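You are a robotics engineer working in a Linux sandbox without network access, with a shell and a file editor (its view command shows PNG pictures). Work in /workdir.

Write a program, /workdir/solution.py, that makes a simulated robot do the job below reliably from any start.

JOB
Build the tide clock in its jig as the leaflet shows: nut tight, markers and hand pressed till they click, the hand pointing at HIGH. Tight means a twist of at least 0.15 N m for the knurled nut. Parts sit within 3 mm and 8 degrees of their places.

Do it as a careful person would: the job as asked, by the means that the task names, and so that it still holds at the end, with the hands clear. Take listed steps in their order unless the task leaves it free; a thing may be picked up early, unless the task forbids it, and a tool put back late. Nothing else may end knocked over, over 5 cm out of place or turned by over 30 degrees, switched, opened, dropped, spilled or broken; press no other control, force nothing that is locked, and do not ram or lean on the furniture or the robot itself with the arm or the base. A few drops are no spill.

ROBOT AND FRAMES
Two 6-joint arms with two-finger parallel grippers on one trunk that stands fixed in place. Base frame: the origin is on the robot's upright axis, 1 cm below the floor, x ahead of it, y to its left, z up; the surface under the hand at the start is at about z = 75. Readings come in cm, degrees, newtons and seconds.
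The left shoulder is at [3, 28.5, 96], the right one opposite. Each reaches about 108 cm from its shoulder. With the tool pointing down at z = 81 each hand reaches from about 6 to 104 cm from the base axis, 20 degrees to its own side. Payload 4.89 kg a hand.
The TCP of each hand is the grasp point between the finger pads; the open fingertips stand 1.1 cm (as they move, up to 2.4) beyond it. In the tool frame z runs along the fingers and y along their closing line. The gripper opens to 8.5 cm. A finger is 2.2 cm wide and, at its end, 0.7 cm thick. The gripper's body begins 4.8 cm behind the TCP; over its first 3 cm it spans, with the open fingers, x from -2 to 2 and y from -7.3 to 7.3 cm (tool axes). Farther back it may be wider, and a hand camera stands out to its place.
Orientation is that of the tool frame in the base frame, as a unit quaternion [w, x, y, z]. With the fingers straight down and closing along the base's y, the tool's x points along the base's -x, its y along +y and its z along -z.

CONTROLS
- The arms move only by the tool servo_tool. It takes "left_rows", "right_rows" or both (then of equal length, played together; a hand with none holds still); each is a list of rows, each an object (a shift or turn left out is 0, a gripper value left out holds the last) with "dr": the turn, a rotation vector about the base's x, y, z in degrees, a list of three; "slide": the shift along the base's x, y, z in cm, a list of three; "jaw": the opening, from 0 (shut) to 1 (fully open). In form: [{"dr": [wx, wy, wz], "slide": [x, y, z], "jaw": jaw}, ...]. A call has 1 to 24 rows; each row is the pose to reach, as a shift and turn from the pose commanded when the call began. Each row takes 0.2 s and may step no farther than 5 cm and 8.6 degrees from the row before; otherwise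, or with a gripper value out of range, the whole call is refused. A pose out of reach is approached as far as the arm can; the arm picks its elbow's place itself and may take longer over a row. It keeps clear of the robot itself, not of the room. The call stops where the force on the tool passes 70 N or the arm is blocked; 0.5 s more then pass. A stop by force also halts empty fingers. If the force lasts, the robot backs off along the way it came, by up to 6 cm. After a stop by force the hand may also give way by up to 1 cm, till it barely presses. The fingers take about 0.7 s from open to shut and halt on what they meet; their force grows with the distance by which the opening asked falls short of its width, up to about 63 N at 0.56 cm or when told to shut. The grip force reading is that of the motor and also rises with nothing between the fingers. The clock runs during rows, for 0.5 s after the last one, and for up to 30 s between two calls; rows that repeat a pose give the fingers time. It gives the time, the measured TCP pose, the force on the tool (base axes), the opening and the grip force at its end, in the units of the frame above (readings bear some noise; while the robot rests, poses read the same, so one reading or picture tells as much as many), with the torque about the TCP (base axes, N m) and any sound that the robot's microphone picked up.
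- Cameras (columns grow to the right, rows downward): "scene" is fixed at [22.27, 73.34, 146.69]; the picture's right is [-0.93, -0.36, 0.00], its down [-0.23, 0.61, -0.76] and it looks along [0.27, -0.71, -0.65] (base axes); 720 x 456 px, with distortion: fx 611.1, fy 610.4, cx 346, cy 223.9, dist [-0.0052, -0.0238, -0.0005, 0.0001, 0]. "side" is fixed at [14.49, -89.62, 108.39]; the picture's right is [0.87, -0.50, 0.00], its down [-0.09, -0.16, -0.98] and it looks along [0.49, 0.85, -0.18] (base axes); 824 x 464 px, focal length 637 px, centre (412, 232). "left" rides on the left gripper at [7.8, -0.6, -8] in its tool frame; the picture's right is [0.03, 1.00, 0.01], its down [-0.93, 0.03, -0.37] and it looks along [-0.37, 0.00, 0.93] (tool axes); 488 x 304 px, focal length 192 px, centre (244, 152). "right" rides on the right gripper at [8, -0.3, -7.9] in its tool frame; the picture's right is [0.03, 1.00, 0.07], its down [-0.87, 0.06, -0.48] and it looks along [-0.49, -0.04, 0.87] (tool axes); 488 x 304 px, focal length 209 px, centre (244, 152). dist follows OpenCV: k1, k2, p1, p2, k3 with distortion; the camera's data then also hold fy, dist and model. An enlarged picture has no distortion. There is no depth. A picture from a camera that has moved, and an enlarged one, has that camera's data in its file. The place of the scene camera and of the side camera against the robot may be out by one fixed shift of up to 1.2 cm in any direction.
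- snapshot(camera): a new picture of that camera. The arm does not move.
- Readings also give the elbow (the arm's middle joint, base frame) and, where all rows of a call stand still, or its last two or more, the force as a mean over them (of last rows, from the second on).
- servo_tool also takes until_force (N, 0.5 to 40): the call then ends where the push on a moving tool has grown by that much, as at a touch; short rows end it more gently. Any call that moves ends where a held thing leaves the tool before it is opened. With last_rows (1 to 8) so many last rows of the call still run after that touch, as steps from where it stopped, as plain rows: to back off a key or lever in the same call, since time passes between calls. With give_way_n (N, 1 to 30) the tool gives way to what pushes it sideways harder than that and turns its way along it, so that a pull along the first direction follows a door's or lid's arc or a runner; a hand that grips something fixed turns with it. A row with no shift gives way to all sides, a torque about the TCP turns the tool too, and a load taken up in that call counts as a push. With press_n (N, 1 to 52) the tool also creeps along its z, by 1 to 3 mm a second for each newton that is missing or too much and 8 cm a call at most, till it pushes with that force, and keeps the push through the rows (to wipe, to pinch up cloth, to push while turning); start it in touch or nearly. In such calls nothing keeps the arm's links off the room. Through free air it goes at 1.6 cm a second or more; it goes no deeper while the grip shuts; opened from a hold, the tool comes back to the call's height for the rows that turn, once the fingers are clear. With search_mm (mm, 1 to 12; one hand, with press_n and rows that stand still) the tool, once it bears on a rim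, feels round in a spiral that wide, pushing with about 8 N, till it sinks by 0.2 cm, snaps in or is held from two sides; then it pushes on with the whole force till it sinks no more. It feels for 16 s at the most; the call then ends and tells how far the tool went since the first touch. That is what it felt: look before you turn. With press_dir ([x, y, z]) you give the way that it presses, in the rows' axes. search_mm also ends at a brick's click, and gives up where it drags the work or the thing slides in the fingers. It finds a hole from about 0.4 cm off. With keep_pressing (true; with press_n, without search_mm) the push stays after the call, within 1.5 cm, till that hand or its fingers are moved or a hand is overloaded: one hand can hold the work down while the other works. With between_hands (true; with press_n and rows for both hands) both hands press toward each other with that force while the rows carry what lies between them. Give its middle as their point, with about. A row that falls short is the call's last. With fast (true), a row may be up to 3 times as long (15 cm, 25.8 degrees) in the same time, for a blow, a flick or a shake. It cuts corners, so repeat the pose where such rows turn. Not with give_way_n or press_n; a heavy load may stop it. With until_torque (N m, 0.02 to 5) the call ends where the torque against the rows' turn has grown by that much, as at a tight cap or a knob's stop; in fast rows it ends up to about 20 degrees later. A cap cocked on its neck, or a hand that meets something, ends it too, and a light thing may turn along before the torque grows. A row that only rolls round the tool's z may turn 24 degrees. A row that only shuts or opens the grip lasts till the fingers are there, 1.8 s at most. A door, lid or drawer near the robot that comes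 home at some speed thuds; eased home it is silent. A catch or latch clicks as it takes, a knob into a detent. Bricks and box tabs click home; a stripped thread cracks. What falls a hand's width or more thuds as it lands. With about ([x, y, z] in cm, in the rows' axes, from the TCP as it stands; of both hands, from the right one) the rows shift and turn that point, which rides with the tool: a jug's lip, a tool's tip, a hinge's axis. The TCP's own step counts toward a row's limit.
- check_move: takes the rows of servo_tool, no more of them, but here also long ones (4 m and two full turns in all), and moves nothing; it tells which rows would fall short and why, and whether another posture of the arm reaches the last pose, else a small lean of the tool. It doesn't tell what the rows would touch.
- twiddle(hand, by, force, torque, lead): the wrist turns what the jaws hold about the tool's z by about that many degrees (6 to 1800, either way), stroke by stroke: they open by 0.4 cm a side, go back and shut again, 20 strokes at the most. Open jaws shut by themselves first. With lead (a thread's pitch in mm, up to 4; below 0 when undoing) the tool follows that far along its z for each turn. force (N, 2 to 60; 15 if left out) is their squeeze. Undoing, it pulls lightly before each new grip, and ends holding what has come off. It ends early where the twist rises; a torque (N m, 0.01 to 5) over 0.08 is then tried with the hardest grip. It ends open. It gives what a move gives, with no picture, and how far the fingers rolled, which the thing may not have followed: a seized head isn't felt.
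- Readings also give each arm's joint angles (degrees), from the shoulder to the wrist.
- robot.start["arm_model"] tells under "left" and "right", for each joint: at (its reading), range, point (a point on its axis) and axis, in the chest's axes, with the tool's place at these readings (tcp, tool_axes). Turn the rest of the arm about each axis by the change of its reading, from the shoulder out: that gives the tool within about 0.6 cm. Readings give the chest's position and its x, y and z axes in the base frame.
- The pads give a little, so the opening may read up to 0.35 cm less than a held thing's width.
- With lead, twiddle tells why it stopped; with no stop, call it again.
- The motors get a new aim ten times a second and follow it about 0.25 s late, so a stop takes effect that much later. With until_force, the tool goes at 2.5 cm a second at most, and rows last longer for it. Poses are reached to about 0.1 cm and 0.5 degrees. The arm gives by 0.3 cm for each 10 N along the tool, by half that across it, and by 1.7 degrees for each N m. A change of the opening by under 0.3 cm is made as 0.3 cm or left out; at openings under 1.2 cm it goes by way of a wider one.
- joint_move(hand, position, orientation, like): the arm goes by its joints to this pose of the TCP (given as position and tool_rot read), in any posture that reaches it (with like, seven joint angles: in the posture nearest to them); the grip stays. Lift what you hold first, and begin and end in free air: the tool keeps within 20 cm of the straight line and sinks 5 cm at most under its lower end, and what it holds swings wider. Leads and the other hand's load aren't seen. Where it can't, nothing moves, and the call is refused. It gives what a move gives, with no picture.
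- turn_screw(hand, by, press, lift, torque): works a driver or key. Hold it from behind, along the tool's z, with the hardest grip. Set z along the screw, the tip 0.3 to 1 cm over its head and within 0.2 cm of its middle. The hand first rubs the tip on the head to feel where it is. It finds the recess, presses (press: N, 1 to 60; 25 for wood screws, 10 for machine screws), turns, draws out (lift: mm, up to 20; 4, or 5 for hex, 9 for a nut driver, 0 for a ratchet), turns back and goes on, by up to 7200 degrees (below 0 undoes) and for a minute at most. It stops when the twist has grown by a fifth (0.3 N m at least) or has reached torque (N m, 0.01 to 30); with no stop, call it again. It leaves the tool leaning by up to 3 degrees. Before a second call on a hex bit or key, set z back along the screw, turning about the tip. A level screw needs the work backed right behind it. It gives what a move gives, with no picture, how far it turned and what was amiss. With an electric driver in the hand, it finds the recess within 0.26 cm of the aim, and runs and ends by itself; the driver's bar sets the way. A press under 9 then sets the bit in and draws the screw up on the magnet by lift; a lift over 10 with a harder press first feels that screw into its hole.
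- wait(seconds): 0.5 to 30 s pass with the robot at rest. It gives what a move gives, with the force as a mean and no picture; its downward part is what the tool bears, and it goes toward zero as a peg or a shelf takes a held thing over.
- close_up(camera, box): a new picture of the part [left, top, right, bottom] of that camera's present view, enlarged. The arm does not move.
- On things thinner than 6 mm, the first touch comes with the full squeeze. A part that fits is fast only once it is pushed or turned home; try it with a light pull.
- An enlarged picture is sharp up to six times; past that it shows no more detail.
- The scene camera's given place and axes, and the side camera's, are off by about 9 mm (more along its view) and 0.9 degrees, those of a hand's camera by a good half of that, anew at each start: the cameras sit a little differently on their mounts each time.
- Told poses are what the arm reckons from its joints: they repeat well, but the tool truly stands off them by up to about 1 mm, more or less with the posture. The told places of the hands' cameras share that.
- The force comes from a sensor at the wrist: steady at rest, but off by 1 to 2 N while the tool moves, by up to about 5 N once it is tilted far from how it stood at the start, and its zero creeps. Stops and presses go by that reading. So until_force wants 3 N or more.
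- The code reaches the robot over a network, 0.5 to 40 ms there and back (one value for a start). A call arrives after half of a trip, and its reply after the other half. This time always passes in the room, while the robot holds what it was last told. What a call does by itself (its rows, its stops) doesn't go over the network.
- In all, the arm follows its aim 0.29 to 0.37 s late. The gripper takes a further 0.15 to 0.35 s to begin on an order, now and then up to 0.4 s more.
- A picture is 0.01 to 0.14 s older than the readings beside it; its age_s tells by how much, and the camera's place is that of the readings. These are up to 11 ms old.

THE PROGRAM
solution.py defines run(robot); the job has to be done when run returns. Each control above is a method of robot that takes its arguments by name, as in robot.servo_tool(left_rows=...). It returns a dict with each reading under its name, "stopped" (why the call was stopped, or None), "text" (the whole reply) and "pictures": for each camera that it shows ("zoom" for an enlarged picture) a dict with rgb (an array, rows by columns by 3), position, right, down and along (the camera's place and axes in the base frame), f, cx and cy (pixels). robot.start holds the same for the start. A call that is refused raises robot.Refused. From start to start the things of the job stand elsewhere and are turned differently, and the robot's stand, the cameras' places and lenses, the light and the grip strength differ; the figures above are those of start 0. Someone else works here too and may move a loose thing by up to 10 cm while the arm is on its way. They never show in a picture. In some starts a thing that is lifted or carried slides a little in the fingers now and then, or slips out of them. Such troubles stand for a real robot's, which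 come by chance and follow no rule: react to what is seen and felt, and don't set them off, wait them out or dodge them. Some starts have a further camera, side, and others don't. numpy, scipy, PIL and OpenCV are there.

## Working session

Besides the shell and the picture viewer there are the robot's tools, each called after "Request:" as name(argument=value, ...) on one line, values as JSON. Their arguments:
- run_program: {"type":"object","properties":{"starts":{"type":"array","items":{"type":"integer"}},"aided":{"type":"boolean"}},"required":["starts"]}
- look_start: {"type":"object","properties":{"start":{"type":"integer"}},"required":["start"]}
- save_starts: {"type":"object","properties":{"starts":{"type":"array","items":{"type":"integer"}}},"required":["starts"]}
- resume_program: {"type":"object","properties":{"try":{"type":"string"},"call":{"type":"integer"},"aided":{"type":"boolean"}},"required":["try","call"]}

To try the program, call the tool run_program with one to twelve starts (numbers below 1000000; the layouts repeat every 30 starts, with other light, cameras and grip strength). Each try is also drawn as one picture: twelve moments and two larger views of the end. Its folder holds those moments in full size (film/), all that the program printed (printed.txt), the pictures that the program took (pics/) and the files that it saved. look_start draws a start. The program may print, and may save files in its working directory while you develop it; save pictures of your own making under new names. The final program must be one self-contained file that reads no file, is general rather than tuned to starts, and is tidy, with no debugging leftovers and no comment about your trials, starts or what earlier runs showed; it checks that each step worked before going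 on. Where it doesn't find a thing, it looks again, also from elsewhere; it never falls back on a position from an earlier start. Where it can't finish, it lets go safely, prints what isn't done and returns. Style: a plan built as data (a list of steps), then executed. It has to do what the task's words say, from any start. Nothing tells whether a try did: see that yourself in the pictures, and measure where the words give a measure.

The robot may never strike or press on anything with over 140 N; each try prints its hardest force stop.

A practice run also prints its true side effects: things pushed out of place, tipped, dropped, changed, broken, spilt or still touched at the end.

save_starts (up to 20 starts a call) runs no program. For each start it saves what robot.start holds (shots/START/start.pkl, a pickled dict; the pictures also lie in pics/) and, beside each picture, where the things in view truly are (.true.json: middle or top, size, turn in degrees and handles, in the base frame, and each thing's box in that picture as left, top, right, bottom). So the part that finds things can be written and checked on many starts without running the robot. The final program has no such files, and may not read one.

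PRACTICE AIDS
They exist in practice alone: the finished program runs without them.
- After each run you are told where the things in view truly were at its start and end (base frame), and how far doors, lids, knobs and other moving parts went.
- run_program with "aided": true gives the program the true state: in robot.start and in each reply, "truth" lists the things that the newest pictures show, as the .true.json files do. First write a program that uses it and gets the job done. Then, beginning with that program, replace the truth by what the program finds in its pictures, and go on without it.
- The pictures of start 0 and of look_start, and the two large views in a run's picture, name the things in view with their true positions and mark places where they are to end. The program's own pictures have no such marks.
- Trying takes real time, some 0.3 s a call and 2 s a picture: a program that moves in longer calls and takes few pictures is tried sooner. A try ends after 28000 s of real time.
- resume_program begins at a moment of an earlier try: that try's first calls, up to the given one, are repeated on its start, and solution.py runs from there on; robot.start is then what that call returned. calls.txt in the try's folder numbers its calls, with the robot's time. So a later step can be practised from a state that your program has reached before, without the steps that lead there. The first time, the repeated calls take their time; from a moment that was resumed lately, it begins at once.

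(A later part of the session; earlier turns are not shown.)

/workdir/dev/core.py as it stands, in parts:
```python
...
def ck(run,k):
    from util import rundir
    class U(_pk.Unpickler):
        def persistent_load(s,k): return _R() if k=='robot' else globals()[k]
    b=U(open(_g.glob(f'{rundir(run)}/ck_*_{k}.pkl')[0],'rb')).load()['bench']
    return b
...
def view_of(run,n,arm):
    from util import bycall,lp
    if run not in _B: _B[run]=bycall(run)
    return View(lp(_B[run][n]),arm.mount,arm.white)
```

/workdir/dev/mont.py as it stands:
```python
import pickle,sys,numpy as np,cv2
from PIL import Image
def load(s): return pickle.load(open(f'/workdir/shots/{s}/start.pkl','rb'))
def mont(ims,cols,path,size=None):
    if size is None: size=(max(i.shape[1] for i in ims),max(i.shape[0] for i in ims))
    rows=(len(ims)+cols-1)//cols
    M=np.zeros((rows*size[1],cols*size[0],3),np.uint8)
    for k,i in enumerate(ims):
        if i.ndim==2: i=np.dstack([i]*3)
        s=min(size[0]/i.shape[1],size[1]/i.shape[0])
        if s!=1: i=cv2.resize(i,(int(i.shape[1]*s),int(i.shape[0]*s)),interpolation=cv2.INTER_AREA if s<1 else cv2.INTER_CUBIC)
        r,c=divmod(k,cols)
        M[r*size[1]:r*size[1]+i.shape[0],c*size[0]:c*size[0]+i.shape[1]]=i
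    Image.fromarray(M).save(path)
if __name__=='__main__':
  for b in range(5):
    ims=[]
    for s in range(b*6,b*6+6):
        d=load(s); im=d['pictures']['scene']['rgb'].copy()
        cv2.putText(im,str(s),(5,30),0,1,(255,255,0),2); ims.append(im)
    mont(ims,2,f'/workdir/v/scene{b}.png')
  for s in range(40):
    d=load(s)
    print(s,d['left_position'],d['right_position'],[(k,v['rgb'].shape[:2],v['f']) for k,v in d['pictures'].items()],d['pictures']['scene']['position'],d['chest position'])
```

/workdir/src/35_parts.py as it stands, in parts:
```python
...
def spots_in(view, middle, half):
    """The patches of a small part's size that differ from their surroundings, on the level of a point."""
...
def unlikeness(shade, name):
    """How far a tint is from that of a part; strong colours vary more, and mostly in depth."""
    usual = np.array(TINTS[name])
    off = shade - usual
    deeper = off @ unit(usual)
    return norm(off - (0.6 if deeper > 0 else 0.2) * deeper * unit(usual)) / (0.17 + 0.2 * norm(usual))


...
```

View /workdir/v/m.png

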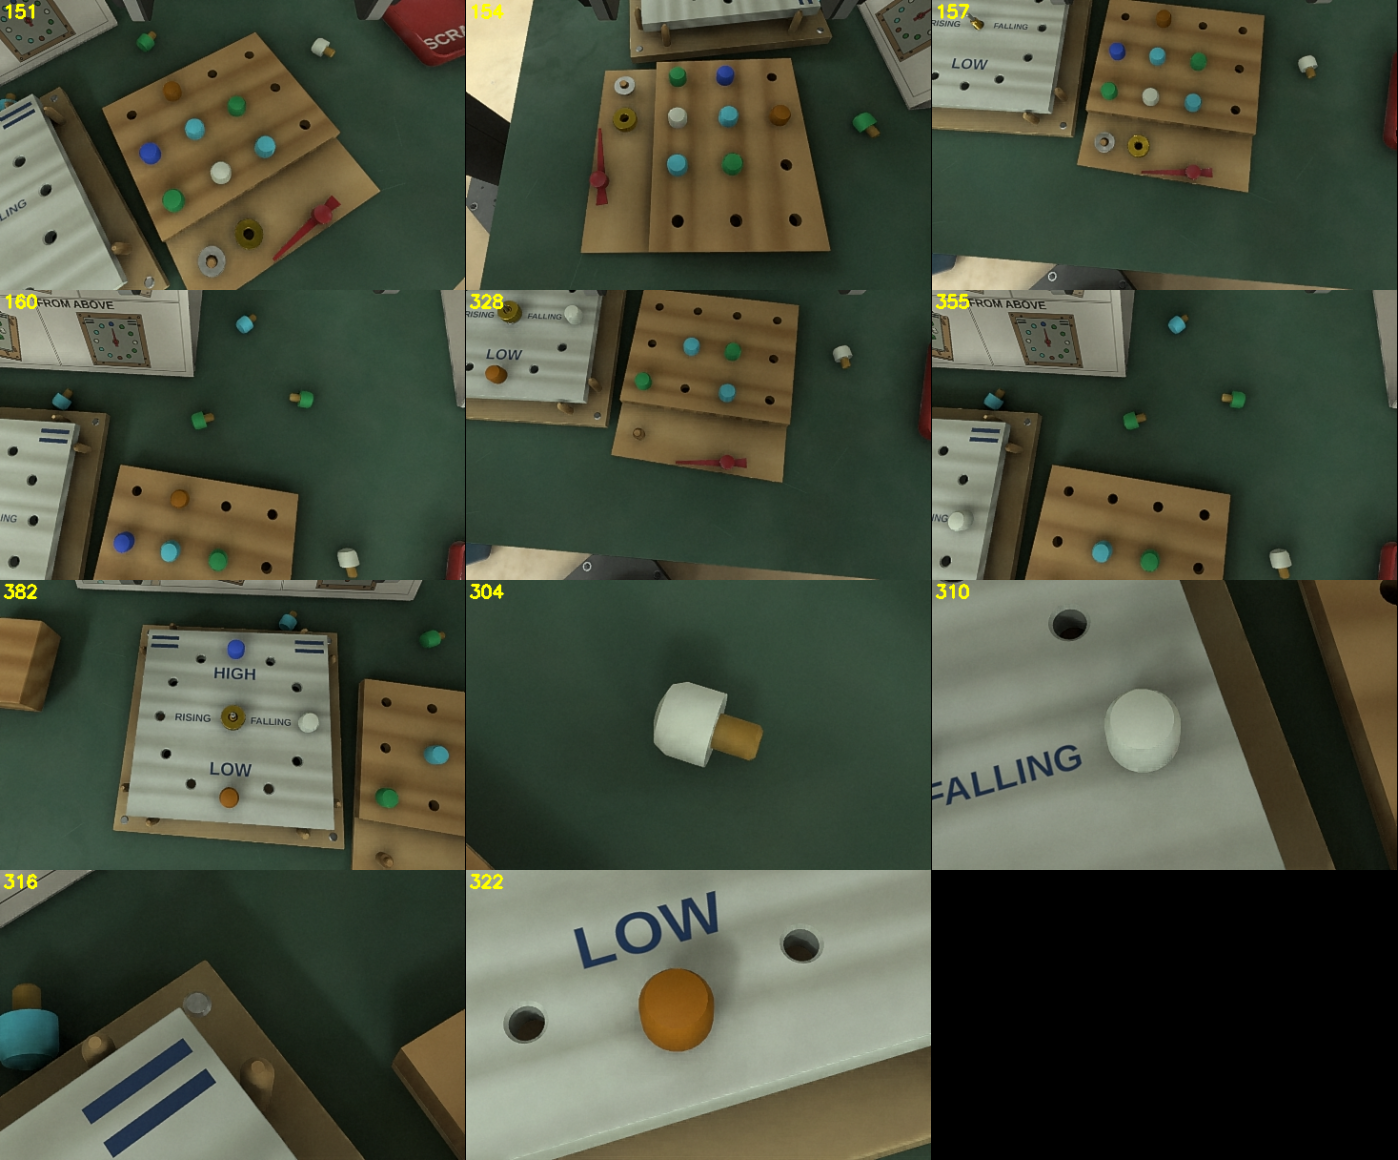

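```bash
cd /workdir/dev && cat > g13.py <<'EOF'
from util import *
from core import *
b=ck('019.31',8)
for sp in b.spots: print(sp.p,sp.tint,round(sp.strength,2),sp.name,round(unlikeness(sp.tint,'white marker'),1))
sp=min(b.spots,key=lambda s:norm(s.p-[56.9,-40.6,75.8]))
for n in (304,307):
    v=view_of('019.31',n,b.right)
    print([(s.p,s.tint,s.strength) for s in spots_in(v,sp.p,1.8)])
EOF
python g13.py
```

```text
[56.586 -9.423 79.962] [-0.008 -0.031] 0.23 None 0.2
[ 56.959 -27.853  77.169] [-0.956 -0.472] 1.17 green marker 6.3
[ 56.962 -14.841  75.652] [-0.12  -0.376] 0.27 None 2.3
[ 57.119 -40.626  75.652] [-0.004 -0.018] 0.44 None 0.1
[ 57.601 -23.154  77.169] [-0.695  0.164] 1.05 aqua marker 4.2
[ 60.103 -10.566  79.962] [-0.001 -0.017] 0.21 None 0.1
[ 62.983 -35.488  77.322] [ 0.105 -0.306] 0.18 None 1.9
[ 63.377 -15.962  75.652] [-0.164 -0.331] 0.15 None 2.2
[63.802 -9.771 79.962] [-0.006 -0.028] 0.23 None 0.2
[ 65.38  -17.581  77.322] [ 0.154 -0.335] 0.18 None 2.2
[ 66.009 -13.576  79.962] [ 0.085 -0.124] 0.15 None 0.9
[66.555 -7.296 79.962] [-0.011 -0.033] 0.25 None 0.2
[ 68.536 -13.415  79.962] [ 0.005 -0.022] 0.22 None 0.1
[ 70.922 -25.196  75.652] [-0.9   -0.475] 0.7 None 6.0
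[71.25  -5.614 76.882] [ 0.173 -0.325] 0.17 None 2.2
[ 70.956 -15.012  76.882] [ 0.135 -0.291] 0.17 None 1.9
[72.913 -8.908 75.652] [-0.641  0.136] 0.59 None 3.9
[ 73.562 -37.487  75.652] [-0.923 -0.462] 0.66 None 6.1
[ 73.731 -36.164  75.652] [ 0.107 -0.452] 0.51 None 2.7
[ 81.03  -24.507  75.652] [ 0.042 -0.014] 0.15 None 0.3
[ 82.924 -30.431  75.652] [-0.707  0.17 ] 0.58 None 4.3
[ 34.207 -20.796  75.652] [ 0.11  -0.188] 0.17 None 1.3
[34.722 -1.548 75.652] [-0.169  0.17 ] 0.22 None 1.4
[ 43.084 -32.656  76.022] [ 0.062 -0.253] 0.15 None 1.5
[ 44.302 -22.65   76.022] [ 0.409 -0.199] 0.2 None 2.7
[ 44.584 -27.171  76.022] [0.915 0.106] 0.56 None 5.4
[ 45.339 -14.84   76.022] [ 0.085 -0.249] 0.17 None 1.6
[ 50.705 -14.417  75.652] [-0.15  -0.268] 0.36 None 1.8
[ 52.047 -27.181  77.169] [-0.688  0.148] 1.07 aqua marker 4.1
[ 53.331 -17.785  77.169] [-0.945 -0.483] 1.17 green marker 6.2
[ 54.023 -14.48   75.652] [-0.039 -0.381] 0.31 None 2.3
[52.744 -2.829 79.962] [-0.014 -0.019] 0.22 None 0.1
[53.54  -6.453 79.962] [-0.01  -0.013] 0.17 None 0.1
[(array([ 56.136, -40.826,  75.652]), array([ 0.196, -0.564], dtype=float32), np.float32(0.55663127))]
[(array([ 56.154, -40.766,  75.652]), array([ 0.196, -0.534], dtype=float32), np.float32(0.51986533))]
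```

```bash
cd /workdir && ls src dev && wc -l src/* && cat src/00_head.py src/10_geom.py src/15_shapes.py
```

```text
dev:
a2.py
base0.py
build.sh
core.py
e1.py
e10.py
e2.py
e3.py
e4.py
e5.py
e6.py
e7.py
e8.py
e9.py
ed.py
full.py
g1.py
g10.py
g11.py
g12.py
g13.py
g2.py
g3.py
g4.py
g5.py
g6.py
g7.py
g8.py
g9.py
l.sh
m.py
m004.pkl
mont.py
p.py
res.sh
t1.py
trace.py
truths.py
util.py

src:
00_head.py
10_geom.py
15_shapes.py
20_view.py
30_find.py
35_parts.py
40_arm.py
45_bench.py
50_survey.py
60_handle.py
65_dial.py
70_job.py
80_run.py
   22 src/00_head.py
  116 src/10_geom.py
   71 src/15_shapes.py
  245 src/20_view.py
  175 src/30_find.py
  161 src/35_parts.py
  211 src/40_arm.py
  161 src/45_bench.py
  277 src/50_survey.py
  282 src/60_handle.py
  112 src/65_dial.py
  196 src/70_job.py
   15 src/80_run.py
 2044 total
"""Builds the tide clock in its jig, as the leaflet on the bench shows."""

import collections
import functools
import itertools

import cv2
import numpy as np
from numpy.linalg import norm
from scipy import ndimage
from scipy.optimize import least_squares
from scipy.spatial.transform import Rotation


class Setback(Exception):
    """A step did not work out; it may be tried again."""


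class NoWay(Setback):
    """An arm cannot get where it is wanted; it has not moved."""


# ---------------------------------------------------------------- geometry

X, Y, Z = np.eye(3)
DOWN = np.diag([-1.0, 1.0, -1.0])


def unit(v):
    v = np.asarray(v, float)
    return v / np.maximum(np.linalg.norm(v, axis=-1, keepdims=True), 1e-12)


def turn(vector):
    """The rotation matrix of a rotation vector in degrees."""
    return cv2.Rodrigues(np.radians(np.asarray(vector, float)))[0]


def turn_between(a, b):
    """The rotation vector, in degrees, that takes orientation a to b."""
    return Rotation.from_matrix(b @ a.T).as_rotvec(degrees=True)


def swing(a, b):
    """The least rotation that takes direction a to direction b."""
    axis = np.cross(a, b)
    if norm(axis) < 1e-9:
        axis = np.cross(a, [0.6, 0.8, 0.01])
    return turn(unit(axis) * angle_between(a, b))


def angle_between(a, b):
    return np.degrees(np.arctan2(norm(np.cross(a, b)), np.dot(a, b)))


def heading(v):
    return np.degrees(np.arctan2(v[1], v[0]))


def wrap(angle):
    return (angle + 180.0) % 360.0 - 180.0


def tool(yaw=0.0, pitch=0.0):
    """Fingers down; a positive pitch raises the camera's side of the hand."""
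    return turn(Z * yaw) @ turn(Y * pitch) @ DOWN


def ring(radius, z=0.0, n=36, centre=(0.0, 0.0)):
    a = np.arange(n) * 2 * np.pi / n
    return np.c_[centre[0] + radius * np.cos(a), centre[1] + radius * np.sin(a), np.full(n, z)]


def lathe(*profile):
    return np.vstack([ring(r, z, 48) for r, z in profile])


def box(xs, ys, zs):
    return np.array(list(itertools.product(xs, ys, zs)), float)


class Pose:
    """Place, orientation and size factor of a thing."""

    def __init__(self, p, R=None, s=1.0):
        self.p = np.array(p, float)
        self.R = np.eye(3) if R is None else np.array(R, float)
        self.s = float(s)

    def world(self, local):
        return self.p + self.s * np.asarray(local, float) @ self.R.T

    def local(self, world):
        return (np.asarray(world, float) - self.p) @ self.R / self.s

    def nudged(self, d):
        """Shifted by d[:3], turned by d[3:6] and grown by the share d[6]."""
        return Pose(self.p + d[:3], turn(d[3:6]) @ self.R, self.s * (1 + d[6]))

    def shifted(self, d):
        return Pose(self.p + d, self.R, self.s)

    def spun(self, angle):
        return Pose(self.p, self.R @ turn(Z * angle), self.s)

    def turned_about(self, local, R):
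        """The pose with this orientation in which one of the thing's points stays put."""
        return Pose(self.world(local) - self.s * R @ local, R, self.s)

    def towards(self, other, share):
        return Pose(self.p + share * (other.p - self.p), turn(share * turn_between(self.R, other.R)) @ self.R, self.s)

    def carrying(self, held):
        """The pose of a thing that has the pose `held` in this frame."""
        return Pose(self.p + self.R @ held.p, self.R @ held.R, held.s)

    def holding(self, thing):
        """The pose of a thing in this frame."""
        return Pose(self.R.T @ (thing.p - self.p), self.R.T @ thing.R, thing.s)

    def holder(self, held):
        """The frame in which this pose reads as `held`."""
        R = self.R @ held.R.T
        return Pose(self.p - R @ held.p, R)

    @property
    def axis(self):
        return self.R[:, 2]

    @property
    def yaw(self):
        return heading(self.R[:, 0])

    @property
    def tilt(self):
        return angle_between(self.axis, Z)


# ---------------------------------------------------------------- the kit's shapes
# In cm at size factor 1. The x axis points to HIGH, the z axis up.

DIAL_HALF, DIAL_THICK, DIAL_RING, HOLE = 9.0, 1.2, 6.9, 0.445      # from the middle of its face
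HOURS = ring(DIAL_RING, 0.0, 12) * [1, -1, 1]                       # clockwise from HIGH
DIAL_HOLES = np.vstack([HOURS, np.zeros(3)])
DIAL_BODY = box((-DIAL_HALF, DIAL_HALF), (-DIAL_HALF, DIAL_HALF), (-DIAL_THICK, 0))
PEDESTAL = lathe((7.5, -6), (7.5, -DIAL_THICK))

JIG_HALF, JIG_THICK = 10.84, 1.15                                   # from the middle of its board's top
POCKET_INNER, POCKET_OUTER, POCKET_HEIGHT, POCKET_GAP = 2.9, 3.79, 0.57, 1.1
JIG_BOARD = box((-JIG_HALF, JIG_HALF), (-JIG_HALF, JIG_HALF), (-JIG_THICK, 0))
JIG_SCREWS = box((-9.81, 9.81), (-9.81, 9.81), (0,))
JIG_POSTS = box((-7.2, 7.2), (-7.2, 7.2), (0,))
JIG_PINS = np.vstack([box((-9.5, 9.5), (-6.83, 6.83), (0,)), box((-6.83, 6.83), (-9.5, 9.5), (0,))])
JIG_FITTINGS = ([box((-POCKET_OUTER, POCKET_OUTER), (-POCKET_OUTER, POCKET_OUTER), (0, POCKET_HEIGHT))]
                + [lathe((0.85, 0), (0.85, 1.6)) + post for post in JIG_POSTS]
                + [lathe((0.42, 0), (0.42, 2.9)) + pin for pin in JIG_PINS])

RACK_DEEP, RACK_WIDE, RACK_THICK = 6.8, 8.8, 1.6                    # from the middle of its block's top
TRAY_END, TRAY_TOP = -12.5, -1.2
RACK_HOLES = box((-4.6, 0, 4.6), (-6.6, -2.2, 2.2, 6.6), (0,))
WASHER_POST = np.array([-10.0, 6.2, -0.2])
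RACK_BLOCK = box((-RACK_DEEP, RACK_DEEP), (-RACK_WIDE, RACK_WIDE), (-RACK_THICK, 0))
TRAY = box((TRAY_END, 0), (-RACK_WIDE, RACK_WIDE), (-RACK_THICK, TRAY_TOP))
PEG = [lathe((0.6, -1), (0.6, 0)) + WASHER_POST, lathe((0.3, 0), (0.3, 0.5)) + WASHER_POST]

CASE_HALF, CASE_HEIGHT, THREAD_TOP, SPINDLE_TOP = 2.8, 1.6, 3.9, 4.87  # from the middle of its foot
CASE = box((-CASE_HALF, CASE_HALF), (-CASE_HALF, CASE_HALF), (0, CASE_HEIGHT))
HANGER = box((CASE_HALF, 5.2), (-0.9, 0.9), (0.2, 0.35))
THREAD = lathe((0.4, CASE_HEIGHT), (0.4, THREAD_TOP - 0.17), (0.28, THREAD_TOP))
SPINDLE = lathe((0.2, THREAD_TOP), (0.2, SPINDLE_TOP - 0.06), (0.14, SPINDLE_TOP))

WASHER_RADIUS, WASHER_THICK = 1.01, 0.18
WASHER = lathe((WASHER_RADIUS, 0), (WASHER_RADIUS, WASHER_THICK))
NUT_RADIUS, NUT_THICK = 1.1, 0.8
NUT = lathe((NUT_RADIUS - 0.05, 0), (NUT_RADIUS, 0.07), (NUT_RADIUS, NUT_THICK - 0.07), (NUT_RADIUS - 0.05, NUT_THICK))

HEAD_RADIUS, HEAD_HEIGHT, STEM_RADIUS, STEM_LENGTH = 0.85, 1.4, 0.4, 0.95  # from under its head
HEAD = lathe((HEAD_RADIUS, 0), (HEAD_RADIUS, 0.87), (0.7, 1.24), (0.31, HEAD_HEIGHT))
STEM = lathe((STEM_RADIUS, 0), (STEM_RADIUS, 0.09 - STEM_LENGTH), (0.31, -STEM_LENGTH))

HUB_RADIUS, HUB_HEIGHT = 0.7, 1.37                                  # from the middle of its hub's foot
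HUB = lathe((HUB_RADIUS, 0), (HUB_RADIUS, 1.12), (0.41, 1.3), (0.05, HUB_HEIGHT))
POINTER = np.vstack([box((0.5,), (-0.38, 0.38), (0, 0.2)), box((5.3,), (-0.12, 0.12), (0, 0.2))])
TAIL = np.vstack([box((-0.5,), (-0.34, 0.34), (0, 0.2)), box((-1.8,), (-0.48, 0.48), (0, 0.2))])

BODIES = {"movement": [CASE, HANGER, THREAD, SPINDLE], "dial": [DIAL_BODY], "washer": [WASHER],
          "nut": [NUT], "marker": [HEAD, STEM], "hand": [HUB, POINTER, TAIL]}
MIDDLES = {"movement": Z * 0.8, "washer": Z * 0.1, "nut": Z * 0.45, "marker": Z * 0.6, "hand": Z * 0.6}
LUMP = lathe((1.1, -1), (1.1, 1))                                   # a loose thing not yet made out

TOLD_TABLE = 75.0
TOP = box((20, 200), (-200, 200), (-50, 0))
TRUNK = box((-20, 15), (-56, 56), (80, 96))
KEEP_OUT = [box((36, 90), (-150, 150), (-5, 120)),                  # from the jig: the wall,
            box((-40, 40), (-150, -44), (-5, 2)),                   # the scrap tray
            box((-40, 40), (-150, -56), (-5, 18)),                  # and the neighbour's work
            box((9, 40), (-150, -46), (-5, 26))]

LEAFLET_LEAN = 60.0                                                 # from the middle of its foot, x up the sheet
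EASEL = box((0, 31), (-21.2, 21.2), (-12, 0))
SHEET = np.array([[0.8, -21, 0], [30.8, -21, 0], [30.8, 21, 0], [0.8, 21, 0]])
PLAN_MIDDLE, PLAN_HALF, PLAN_RING = np.array([5.3, -12.6, 0]), 3.43, 2.2   # its view from above
ICONS = [box((18.15,), right + np.array([0, 2.75, 5.5]), (0,)) for right in (1.0, -9.1, -19.1)]  # of the marker steps

TINTS = {"blue marker": (-0.45, 0.68), "aqua marker": (-0.58, 0.02), "green marker": (-0.78, -0.58),
         "white marker": (0.0, 0.0), "brown marker": (0.6, -0.65), "washer": (0.0, 0.05), "nut": (0.3, -1.0),
         "hand": (1.3, -0.15)}
```

```bash
cd /workdir && cat src/20_view.py src/30_find.py
```

```text
# ---------------------------------------------------------------- pictures


class View:
    """A picture with its camera; `mount` corrects its told place and axes, `white` is its tint of grey."""

    def __init__(self, picture, mount=None, white=0.0):
        self.rgb = np.asarray(picture["rgb"], np.float32)
        self.told = Pose(picture["position"], Rotation.from_matrix(
            np.array([picture["right"], picture["down"], picture["along"]]).T).as_matrix())
        self.f = float(picture["f"])
        self.centre = np.array([picture["cx"], picture["cy"]], float) - 0.5
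        self.size = np.array(self.rgb.shape[1::-1])
        self.mount, self.white = np.zeros(6) if mount is None else mount, white
        self.hidden = np.zeros(self.rgb.shape[:2], np.uint8)
        self.smooth = cv2.GaussianBlur(self.rgb, (0, 0), 0.8)

    @property
    def camera(self):
        return self.told.carrying(Pose(self.mount[:3], turn(self.mount[3:])))

    def hues(self):
        """The picture with its colours stressed over its shading."""
        logs = np.log(self.smooth + 10.0)
        return 80.0 * (logs - 0.5 * logs.mean(-1, keepdims=True))

    def darkness(self):
        return -self.smooth.mean(-1)

    def reduced(self, factor):
        """The same view with fewer pixels."""
        size = self.size // factor
        rgb, hidden = (cv2.resize(image[:size[1] * factor, :size[0] * factor], size, interpolation=cv2.INTER_AREA)
                       for image in (self.rgb, self.hidden))
        cx, cy = (self.centre + 0.5) / factor
        view = View(dict(zip(("right", "down", "along"), self.told.R.T), position=self.told.p,
                         rgb=rgb, f=self.f / factor, cx=cx, cy=cy), self.mount, self.white)
        view.hidden = hidden
        return view

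    def project(self, points):
        c = self.camera.local(points)
        return self.centre + self.f * c[..., :2] / np.maximum(c[..., 2:], 0.5)

    def rays(self, uv):
        d = (np.asarray(uv, float) - self.centre) / self.f
        return unit(np.concatenate([d, np.ones_like(d[..., :1])], -1) @ self.camera.R.T)

    def on_plane(self, uv, point, normal=Z):
        eye, rays = self.camera.p, self.rays(uv)
        return eye + rays * (np.dot(point - eye, normal) / (rays @ normal))[..., None]

    def pixels_per_cm(self, point):
        return self.f / max(self.camera.local(point)[2], 1.0)

    def hide(self, points, margin=2):
        """Marks what the convex body with these corners covers."""
        hull = cv2.convexHull(np.clip(self.project(points), -2e4, 2e4).round().astype(np.int32))
        cv2.fillConvexPoly(self.hidden, hull, 1)
        cv2.polylines(self.hidden, [hull], True, 1, 2 * margin + 1)

    def shows(self, uv):
        inside = ((uv > 1) & (uv < self.size - 2)).all(-1)
        ij = np.clip(np.nan_to_num(uv), 0, self.size - 1).round().astype(int)
        return inside & (self.hidden[ij[..., 1], ij[..., 0]] == 0)

    def sample(self, uv, image=None):
        image = self.smooth if image is None else image
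        grid = np.asarray(uv, np.float32).reshape(-1, uv.shape[-2], 2)
        out = cv2.remap(image, grid, None, cv2.INTER_LINEAR, borderMode=cv2.BORDER_REPLICATE)
        return out.reshape(uv.shape[:-1] + image.shape[2:])

    def flat(self, frame, xs, ys):
        """The picture laid onto the x-y plane of a frame (rows along x), and where it is valid."""
        grid = np.stack(np.broadcast_arrays(xs[:, None], ys[None, :], 0.0), -1)
        uv = self.project(frame.world(grid))
        return self.sample(uv), self.shows(uv)

    def edges(self, uv, normals, reach, image=None):
        """The distance along each normal to the strongest colour edge, and its strength.

        With a one-channel image, only a fall of its value along the normal counts.
        """
        steps = np.arange(-reach - 2, reach + 2.1, 0.5)
        line = uv[:, None] + steps[None, :, None] * normals[:, None]
        along = (normals[:, ::-1] * [1, -1])[:, None]
        values = sum(self.sample(line + k * along, image) for k in (-1.5, 0, 1.5)) / 3
        fall = contrast(values[:, :-4] - values[:, 4:])
        steps = steps[2:-2]
        best = (fall * np.exp(-0.4 * (steps / reach) ** 2))[:, 1:-1].argmax(1) + 1
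        rows = np.arange(len(uv))
        before, peak, after = (fall[rows, best + k] for k in (-1, 0, 1))
        shift = np.clip(0.25 * (after - before) / np.maximum(2 * peak - before - after, 1e-6), -0.5, 0.5)
        offset = steps[best] + shift
        found = self.shows(uv + offset[:, None] * normals) & (np.abs(offset) <= reach)
        return offset, np.maximum(peak, 0) * found


def path_edge(view, pose, corners, spacing=5.0, closed=True):
    """Points along a line of a thing, with the picture's normals.

    For a loop that runs anticlockwise as the camera sees it, they point outward.
    """
    a = np.asarray(corners, float)
    b = np.roll(a, -1, 0)
    if not closed:
        a, b = a[:-1], b[:-1]
    run = view.project(pose.world(b)) - view.project(pose.world(a))
    length = np.r_[0, np.cumsum(norm(run, axis=1))]
    count = int(np.clip(length[-1] / spacing, 12 if closed else 3, 240))
    at = (np.arange(count) + 0.5) * length[-1] / count
    k = np.clip(np.searchsorted(length, at) - 1, 0, len(a) - 1)
    share = ((at - length[k]) / np.maximum(length[k + 1] - length[k], 1e-9))[:, None]
    return a[k] + share * (b[k] - a[k]), unit(run[k][:, ::-1] * [-1, 1])


def hull_of(view, pose, body):
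    """The corners of a convex body that make up its outline in the picture."""
    uv = view.project(pose.world(body)).astype(np.float32)
    return body[cv2.convexHull(uv, clockwise=True, returnPoints=False)[:, 0]]


def depth_in(view, pose, body, uv):
    """How many pixels inside the outline of a convex body these pixels lie."""
    a = view.project(pose.world(hull_of(view, pose, body)))
    normals = unit((np.roll(a, -1, 0) - a)[:, ::-1] * [-1, 1])
    return ((a * normals).sum(1) - uv @ normals.T).min(-1)


def silhouette(view, pose, bodies, spacing=4.0):
    """The outer outline of several convex bodies, as a list of edges."""
    edges = []
    for body in bodies:
        local, normals = path_edge(view, pose, hull_of(view, pose, body), spacing)
        uv = view.project(pose.world(local))
        keep = np.ones(len(uv), bool)
        for other in bodies:
            if other is not body:
                keep &= depth_in(view, pose, other, uv) < -1.5
        edges.append((local[keep], normals[keep]))
    return edges


def settle(residual, spread, start=None, rounds=4):
    """Robust least squares; `spread` is each unknown's prior deviation (0: fixed)."""
    spread = np.asarray(spread, float)
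    free = np.flatnonzero(spread)
    x = np.zeros(len(spread)) if start is None else start.copy()
    for _ in range(rounds):
        r = residual(x)
        J = np.stack([(residual(x + 1e-4 * np.eye(len(x))[i]) - r) * 1e4 for i in free], 1)
        w = 1 / (1 + r ** 2) ** 1.5
        prior = 1 / spread[free] ** 2
        x[free] -= np.linalg.solve(J.T @ (J * w[:, None]) + np.diag(prior), J.T @ (w * r) + prior * x[free])
    return x


def fit(views, pose, outline, spread, reaches=(8, 4, 2, 2), layer="smooth"):
    """Draws a thing's outline onto the edges in the pictures.

    `spread` bounds the seven changes of Pose.nudged. Returns the pose and the
    share of the visible outline that lies on an edge.
    """
    x, share = np.zeros(7), 0.0
    for reach in reaches:
        now, matches, total = pose.nudged(x), [], 0
        for view in views:
            local, normals = (np.vstack(part) for part in zip(*outline(view, now)))
            uv = view.project(now.world(local))
            seen = view.shows(uv)
            if not seen.any():
                continue
            local, normals, uv = local[seen], normals[seen], uv[seen]
            offset, strength = view.edges(uv, normals, reach, getattr(view, layer))
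            ok = strength > 4.5
            total += len(ok)
            matches.append((view, local[ok], normals[ok], (uv + offset[:, None] * normals)[ok]))
        if sum(len(m[1]) for m in matches) < 8:
            return now, 0.0

        def misses(d, matches=matches):
            moved = pose.nudged(d)
            return np.concatenate([((v.project(moved.world(local)) - to) * n).sum(1) for v, local, n, to in matches])

        tolerance = max(1.0, reach / 2)
        x = settle(lambda d: misses(d) / tolerance, spread, x, 3)
        share = (np.abs(misses(x)) < max(1.2, 0.04 * views[0].pixels_per_cm(pose.p))).sum() / total
    return pose.nudged(x), share


def snap(view, pose, outline, reach, layer="smooth"):
    """Slides a thing level, by up to `reach` cm, to where its outline meets the most edges."""
    local, normals = (np.vstack(part) for part in zip(*outline(view, pose)))
    uv = view.project(pose.world(local))
    keep = np.flatnonzero(view.shows(uv))
    if len(keep) < 8:
        return pose, 0.0
    keep = keep[::1 + len(keep) // 160]
    best, pixels = np.zeros(2), reach * view.pixels_per_cm(pose.p)
    stride = max(1.0, pixels / 20)
    for span, step in ((pixels, stride), (stride, 0.75)):
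        steps = np.arange(-(span // step), span // step + 1) * step
        shifts = best + box(steps, steps, (0,))[:, :2]
        score = edginess(view, uv[keep] + shifts[:, None], normals[keep] * max(1.0, 0.7 * step), layer)
        best = shifts[score.argmax()]
    return Pose(view.on_plane(view.project(pose.p) + best, pose.p), pose.R, pose.s), score.max()


def edginess(view, uv, across, layer):
    """How strongly the colour changes across each row of outline pixels."""
    image = getattr(view, layer)
    return np.sqrt(np.clip(contrast(view.sample(uv - across, image) - view.sample(uv + across, image)), 0, 60)).mean(1)


def evidence(views, pose, outline, layer):
    """How well the whole outline is borne out by the pictures."""
    scores = []
    for view in views:
        local, normals = (np.vstack(part) for part in zip(*outline(view, pose)))
        uv = view.project(pose.world(local))
        seen = view.shows(uv)
        scores.append(edginess(view, uv[None, seen], 1.2 * normals[seen], layer)[0] if seen.any() else 0.0)
    return np.mean(scores)


def contrast(fall):
    """The strength of colour differences; one-channel differences keep their sign."""
    if fall.ndim < 3:
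        return fall
    grey = fall.mean(-1, keepdims=True)
    return np.sqrt(grey[..., 0] ** 2 + 3 * ((fall - grey) ** 2).sum(-1))


def tint(rgb):
    """The logarithms of red and of blue over green."""
    logs = np.log(np.asarray(rgb, np.float32) + 4.0)
    return logs[..., [0, 2]] - logs[..., [1]]


def square(half, z=0.0):
    return np.array([[-half, -half, z], [half, -half, z], [half, half, z], [-half, half, z]])


# ---------------------------------------------------------------- finding the large things

BENCH_X, BENCH_Y = (15.0, 108.0), (-66.0, 66.0)


def dial_outline(view, pose):
    return [path_edge(view, pose, ring(HOLE, -0.08, 24, hole), 3.0) for hole in DIAL_HOLES]


def face_outline(view, pose):
    return dial_outline(view, pose) + silhouette(view, pose, [DIAL_BODY], 4.0)


def jig_outline(view, pose):
    edges = silhouette(view, pose, [JIG_BOARD], 5.0)
    edges += [path_edge(view, pose, ring(0.385, 0.0, 24, screw), 3.0) for screw in JIG_SCREWS]
    for half in (POCKET_INNER, POCKET_OUTER):
        wall = np.vstack([[half, POCKET_GAP, POCKET_HEIGHT], np.roll(square(half, POCKET_HEIGHT), 2, 0),
                          [half, -POCKET_GAP, POCKET_HEIGHT]])
        edges.append(path_edge(view, pose, wall, 5.0, closed=False))
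    return edges


def rack_outline(view, pose):
    block = square(1.0) * [RACK_DEEP, RACK_WIDE, 0]
    tray = [[x, y, TRAY_TOP] for x, y in ((-RACK_DEEP - 1, RACK_WIDE), (TRAY_END, RACK_WIDE),
                                          (TRAY_END, -RACK_WIDE), (-RACK_DEEP - 1, -RACK_WIDE))]
    return [path_edge(view, pose, block), path_edge(view, pose, tray, closed=False)]


def plan_outline(view, pose):
    return [path_edge(view, pose, square(PLAN_HALF) + PLAN_MIDDLE, 2.0)]


def leaflet_outline(view, pose):
    return [path_edge(view, pose, SHEET[::-1], 6.0)] + plan_outline(view, pose)


def dark_spots(view, z):
    """The places of round dark spots of a hole's size on a level at this height."""
    xs, ys = np.arange(*BENCH_X, 0.12), np.arange(*BENCH_Y, 0.12)
    image, valid = view.flat(Pose(Z * z), xs, ys)
    grey = image.mean(-1)
    around = cv2.morphologyEx(grey, cv2.MORPH_CLOSE, cv2.getStructuringElement(cv2.MORPH_ELLIPSE, (15, 15)))
    _, _, stats, centres = cv2.connectedComponentsWithStats(((grey < 0.68 * around) & valid).astype(np.uint8))
    wide, high, area = stats[:, 2], stats[:, 3], stats[:, 4]
    ok = (area > 10) & (area < 100) & (area > 0.55 * wide * high) & (np.abs(np.log(wide / high)) < 0.6)
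    return np.c_[xs[0] + 0.12 * centres[ok, 1], ys[0] + 0.12 * centres[ok, 0], np.full(ok.sum(), z)]


def spot_dial(views, z):
    """The dial's rough pose from its ring of holes, but for its turn by whole hours."""
    spots = np.vstack([dark_spots(view, z) for view in views])
    flat = spots[:, 0] + 1j * spots[:, 1]
    hours = np.exp(1j * np.arange(12) * np.pi / 6)
    most, found = 6.5, None
    for centre in flat:
        near = flat[np.abs(np.abs(flat - centre) / DIAL_RING - 1) < 0.2] - centre
        for arm in near:
            score = np.exp(-(np.abs(arm * hours[:, None] - near).min(1) / 0.5) ** 2).sum()
            if score > most:
                most = score
                found = Pose([centre.real, centre.imag, z], turn(Z * np.angle(arm, True)), abs(arm) / DIAL_RING)
    return found


def seen_colours(views, points):
    """The colour of each point, relative to the points' median brightness in the same picture."""
    total, count = np.zeros((len(points), 3)), np.zeros(len(points))
    for view in views:
        uv = view.project(points)
        shown = view.shows(uv)
        if shown.sum() > 0.1 * len(points):
            colours = view.sample(uv)[shown]
            total[shown] += colours / np.median(colours)
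            count[shown] += 1
    return np.where(count[:, None] > 0, total / np.maximum(count, 1)[:, None], np.nan)


def orient_dial(views, dial):
    """Turns the dial by whole hours till its corners and the bars printed beside HIGH agree."""
    across = np.r_[np.linspace(5.9, 8.0, 8), -np.linspace(5.9, 8.0, 8)]
    bars, blank = box((7.2, 8.1), across, (0,)), box((6.3, -6.3, -7.2, -8.1), across, (0,))
    trials = [dial.spun(30 * k) for k in range(12)]
    points = np.vstack([trial.world(np.vstack([bars, blank])) for trial in trials] + [dial.world(ring(2.5, 0, 1500))])
    red = seen_colours(views, points)[:-1500, 0].reshape(12, -1)
    dark = np.nan_to_num(np.clip(np.abs(np.log(red + 1e-3)) / 0.4, 0, 1), nan=0.5)
    scores = dark[:, :len(bars)].mean(1) - 2 * dark[:, len(bars):].mean(1)
    return trials[scores.argmax()], scores.max()


def best_rectangles(inside, outside, cell, halves, yaws, count=3):
    """The best (score, row, column, yaw) of rectangles that hold `inside` and are ringed by `outside`."""
    n = int((np.hypot(*halves) + 2.5) / cell)
    grid = np.stack(np.mgrid[-n:n + 1, -n:n + 1], -1) * cell
    scores = []
    for yaw in yaws:
        beyond = (np.abs(grid @ turn(Z * yaw)[:2, :2]) - halves).max(-1)
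        core = (beyond < 0) * (1.0 + 3.0 * (beyond > -1.5))
        rim = 1.0 * ((beyond > 0) & (beyond < 1.5))
        scores.append(sum(cv2.filter2D(image.astype(np.float32), -1, kernel / kernel.sum(),
                                       borderType=cv2.BORDER_CONSTANT)
                          for image, kernel in ((inside, core), (outside, rim))))
    top, which = np.max(scores, 0), np.argmax(scores, 0)
    found = []
    for _ in range(count):
        i, j = np.unravel_index(top.argmax(), top.shape)
        found.append((top[i, j], i, j, yaws[which[i, j]]))
        cv2.circle(top, (int(j), int(i)), int(min(halves) / cell), -9.0, -1)
    return found


def bench_tint(image, valid):
    """The tint of the green bench top: the commonest greenish one."""
    tints = tint(image[valid])
    counts, reds, blues = np.histogram2d(tints[:, 0], tints[:, 1], 40, [[-0.9, -0.08], [-0.7, 0.15]])
    i, j = np.unravel_index(ndimage.gaussian_filter(counts, 1.5, mode="constant").argmax(), counts.shape)
    return np.array([reds[i:i + 2].mean(), blues[j:j + 2].mean()])


def spot_slabs(view, z, halves, wooden):
    """Rough poses of wooden or else black rectangles of this size on the bench, the likeliest first."""
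    cell = 0.3
    xs, ys = np.arange(*BENCH_X, cell), np.arange(*BENCH_Y, cell)
    image, valid = view.flat(Pose(Z * z), xs, ys)
    off, grey = tint(image) - bench_tint(image, valid), image.mean(-1)
    green = ramp(norm(off, axis=-1), 0.24, 0.14) * valid
    if wooden:
        alike = ramp(off[..., 0] - off[..., 1], 0.3, 0.45) * (off[..., 0] < 1.0) * valid
    else:
        alike = (1 - green) * ramp(grey / np.average(grey, weights=green + 1e-9), 1.3, 0.9) * valid
        alike *= ramp(norm(tint(image) - view.white, axis=-1), 0.45, 0.3)
    yaws = np.arange(0, 90 if halves[0] == halves[1] else 180, 3)
    found = best_rectangles(alike - green, 0.5 * (green - alike), cell, np.array(halves), yaws)
    return [Pose([xs[i], ys[j], z], turn(Z * yaw)) for score, i, j, yaw in found if score > 0.6]


def ramp(value, zero, one):
    return np.clip((value - zero) / (one - zero), 0, 1)


def quarter_turns(pose):
    return [pose.spun(angle) for angle in (0, 90, 180, 270)]


def locate(views, guesses, outline, reach, layer="smooth"):
    """The best fit of an upright thing from several guesses, and the share of its outline that is seen."""
    fits = [fit(views, snap(views[0], guess, outline, reach, layer)[0], outline,
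                (2, 2, 1, 0, 0, 8, 0.004), (12, 6, 3, 2, 2), layer) for guess in guesses]
    return max(fits, key=lambda found: evidence(views, found[0], outline, layer))


def solve_mount(sightings, dial, felt=None):
    """Corrects a hand camera's mount, in place, from its views of the dial; returns the dial's pose.

    Each sighting is a view with the holes it shows and their pixels. Every view may
    be off by a small shift of its own, as the arm's reckoning is. `felt` is a point of
    the dial's face that the fingers have touched.
    """
    mount = sightings[0][0].mount

    def misses(x):
        mount[:] = x[:6]
        pose = dial.nudged(x[6:13])
        seen = [(view.project(pose.world(holes) + shift) - uv).ravel()
                for (view, holes, uv), shift in zip(sightings, x[13:].reshape(-1, 3))]
        return np.concatenate(seen + [[0.0 if felt is None else 30 * pose.local(felt)[2]]])

    spread = np.r_[0.5, 0.5, 1.2, 0.5, 0.5, 0.5, 3, 3, 3, 0.1, 0.1, 5, 0.1, np.full(3 * len(sightings), 0.04)]
    start = np.r_[mount, np.zeros(len(spread) - 6)]
    x = least_squares(lambda x: np.r_[misses(x) / 0.4, x / spread], start, x_scale=spread).x
    misses(x)
    return dial.nudged(x[6:13]), np.abs(x[13:]).max()
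```

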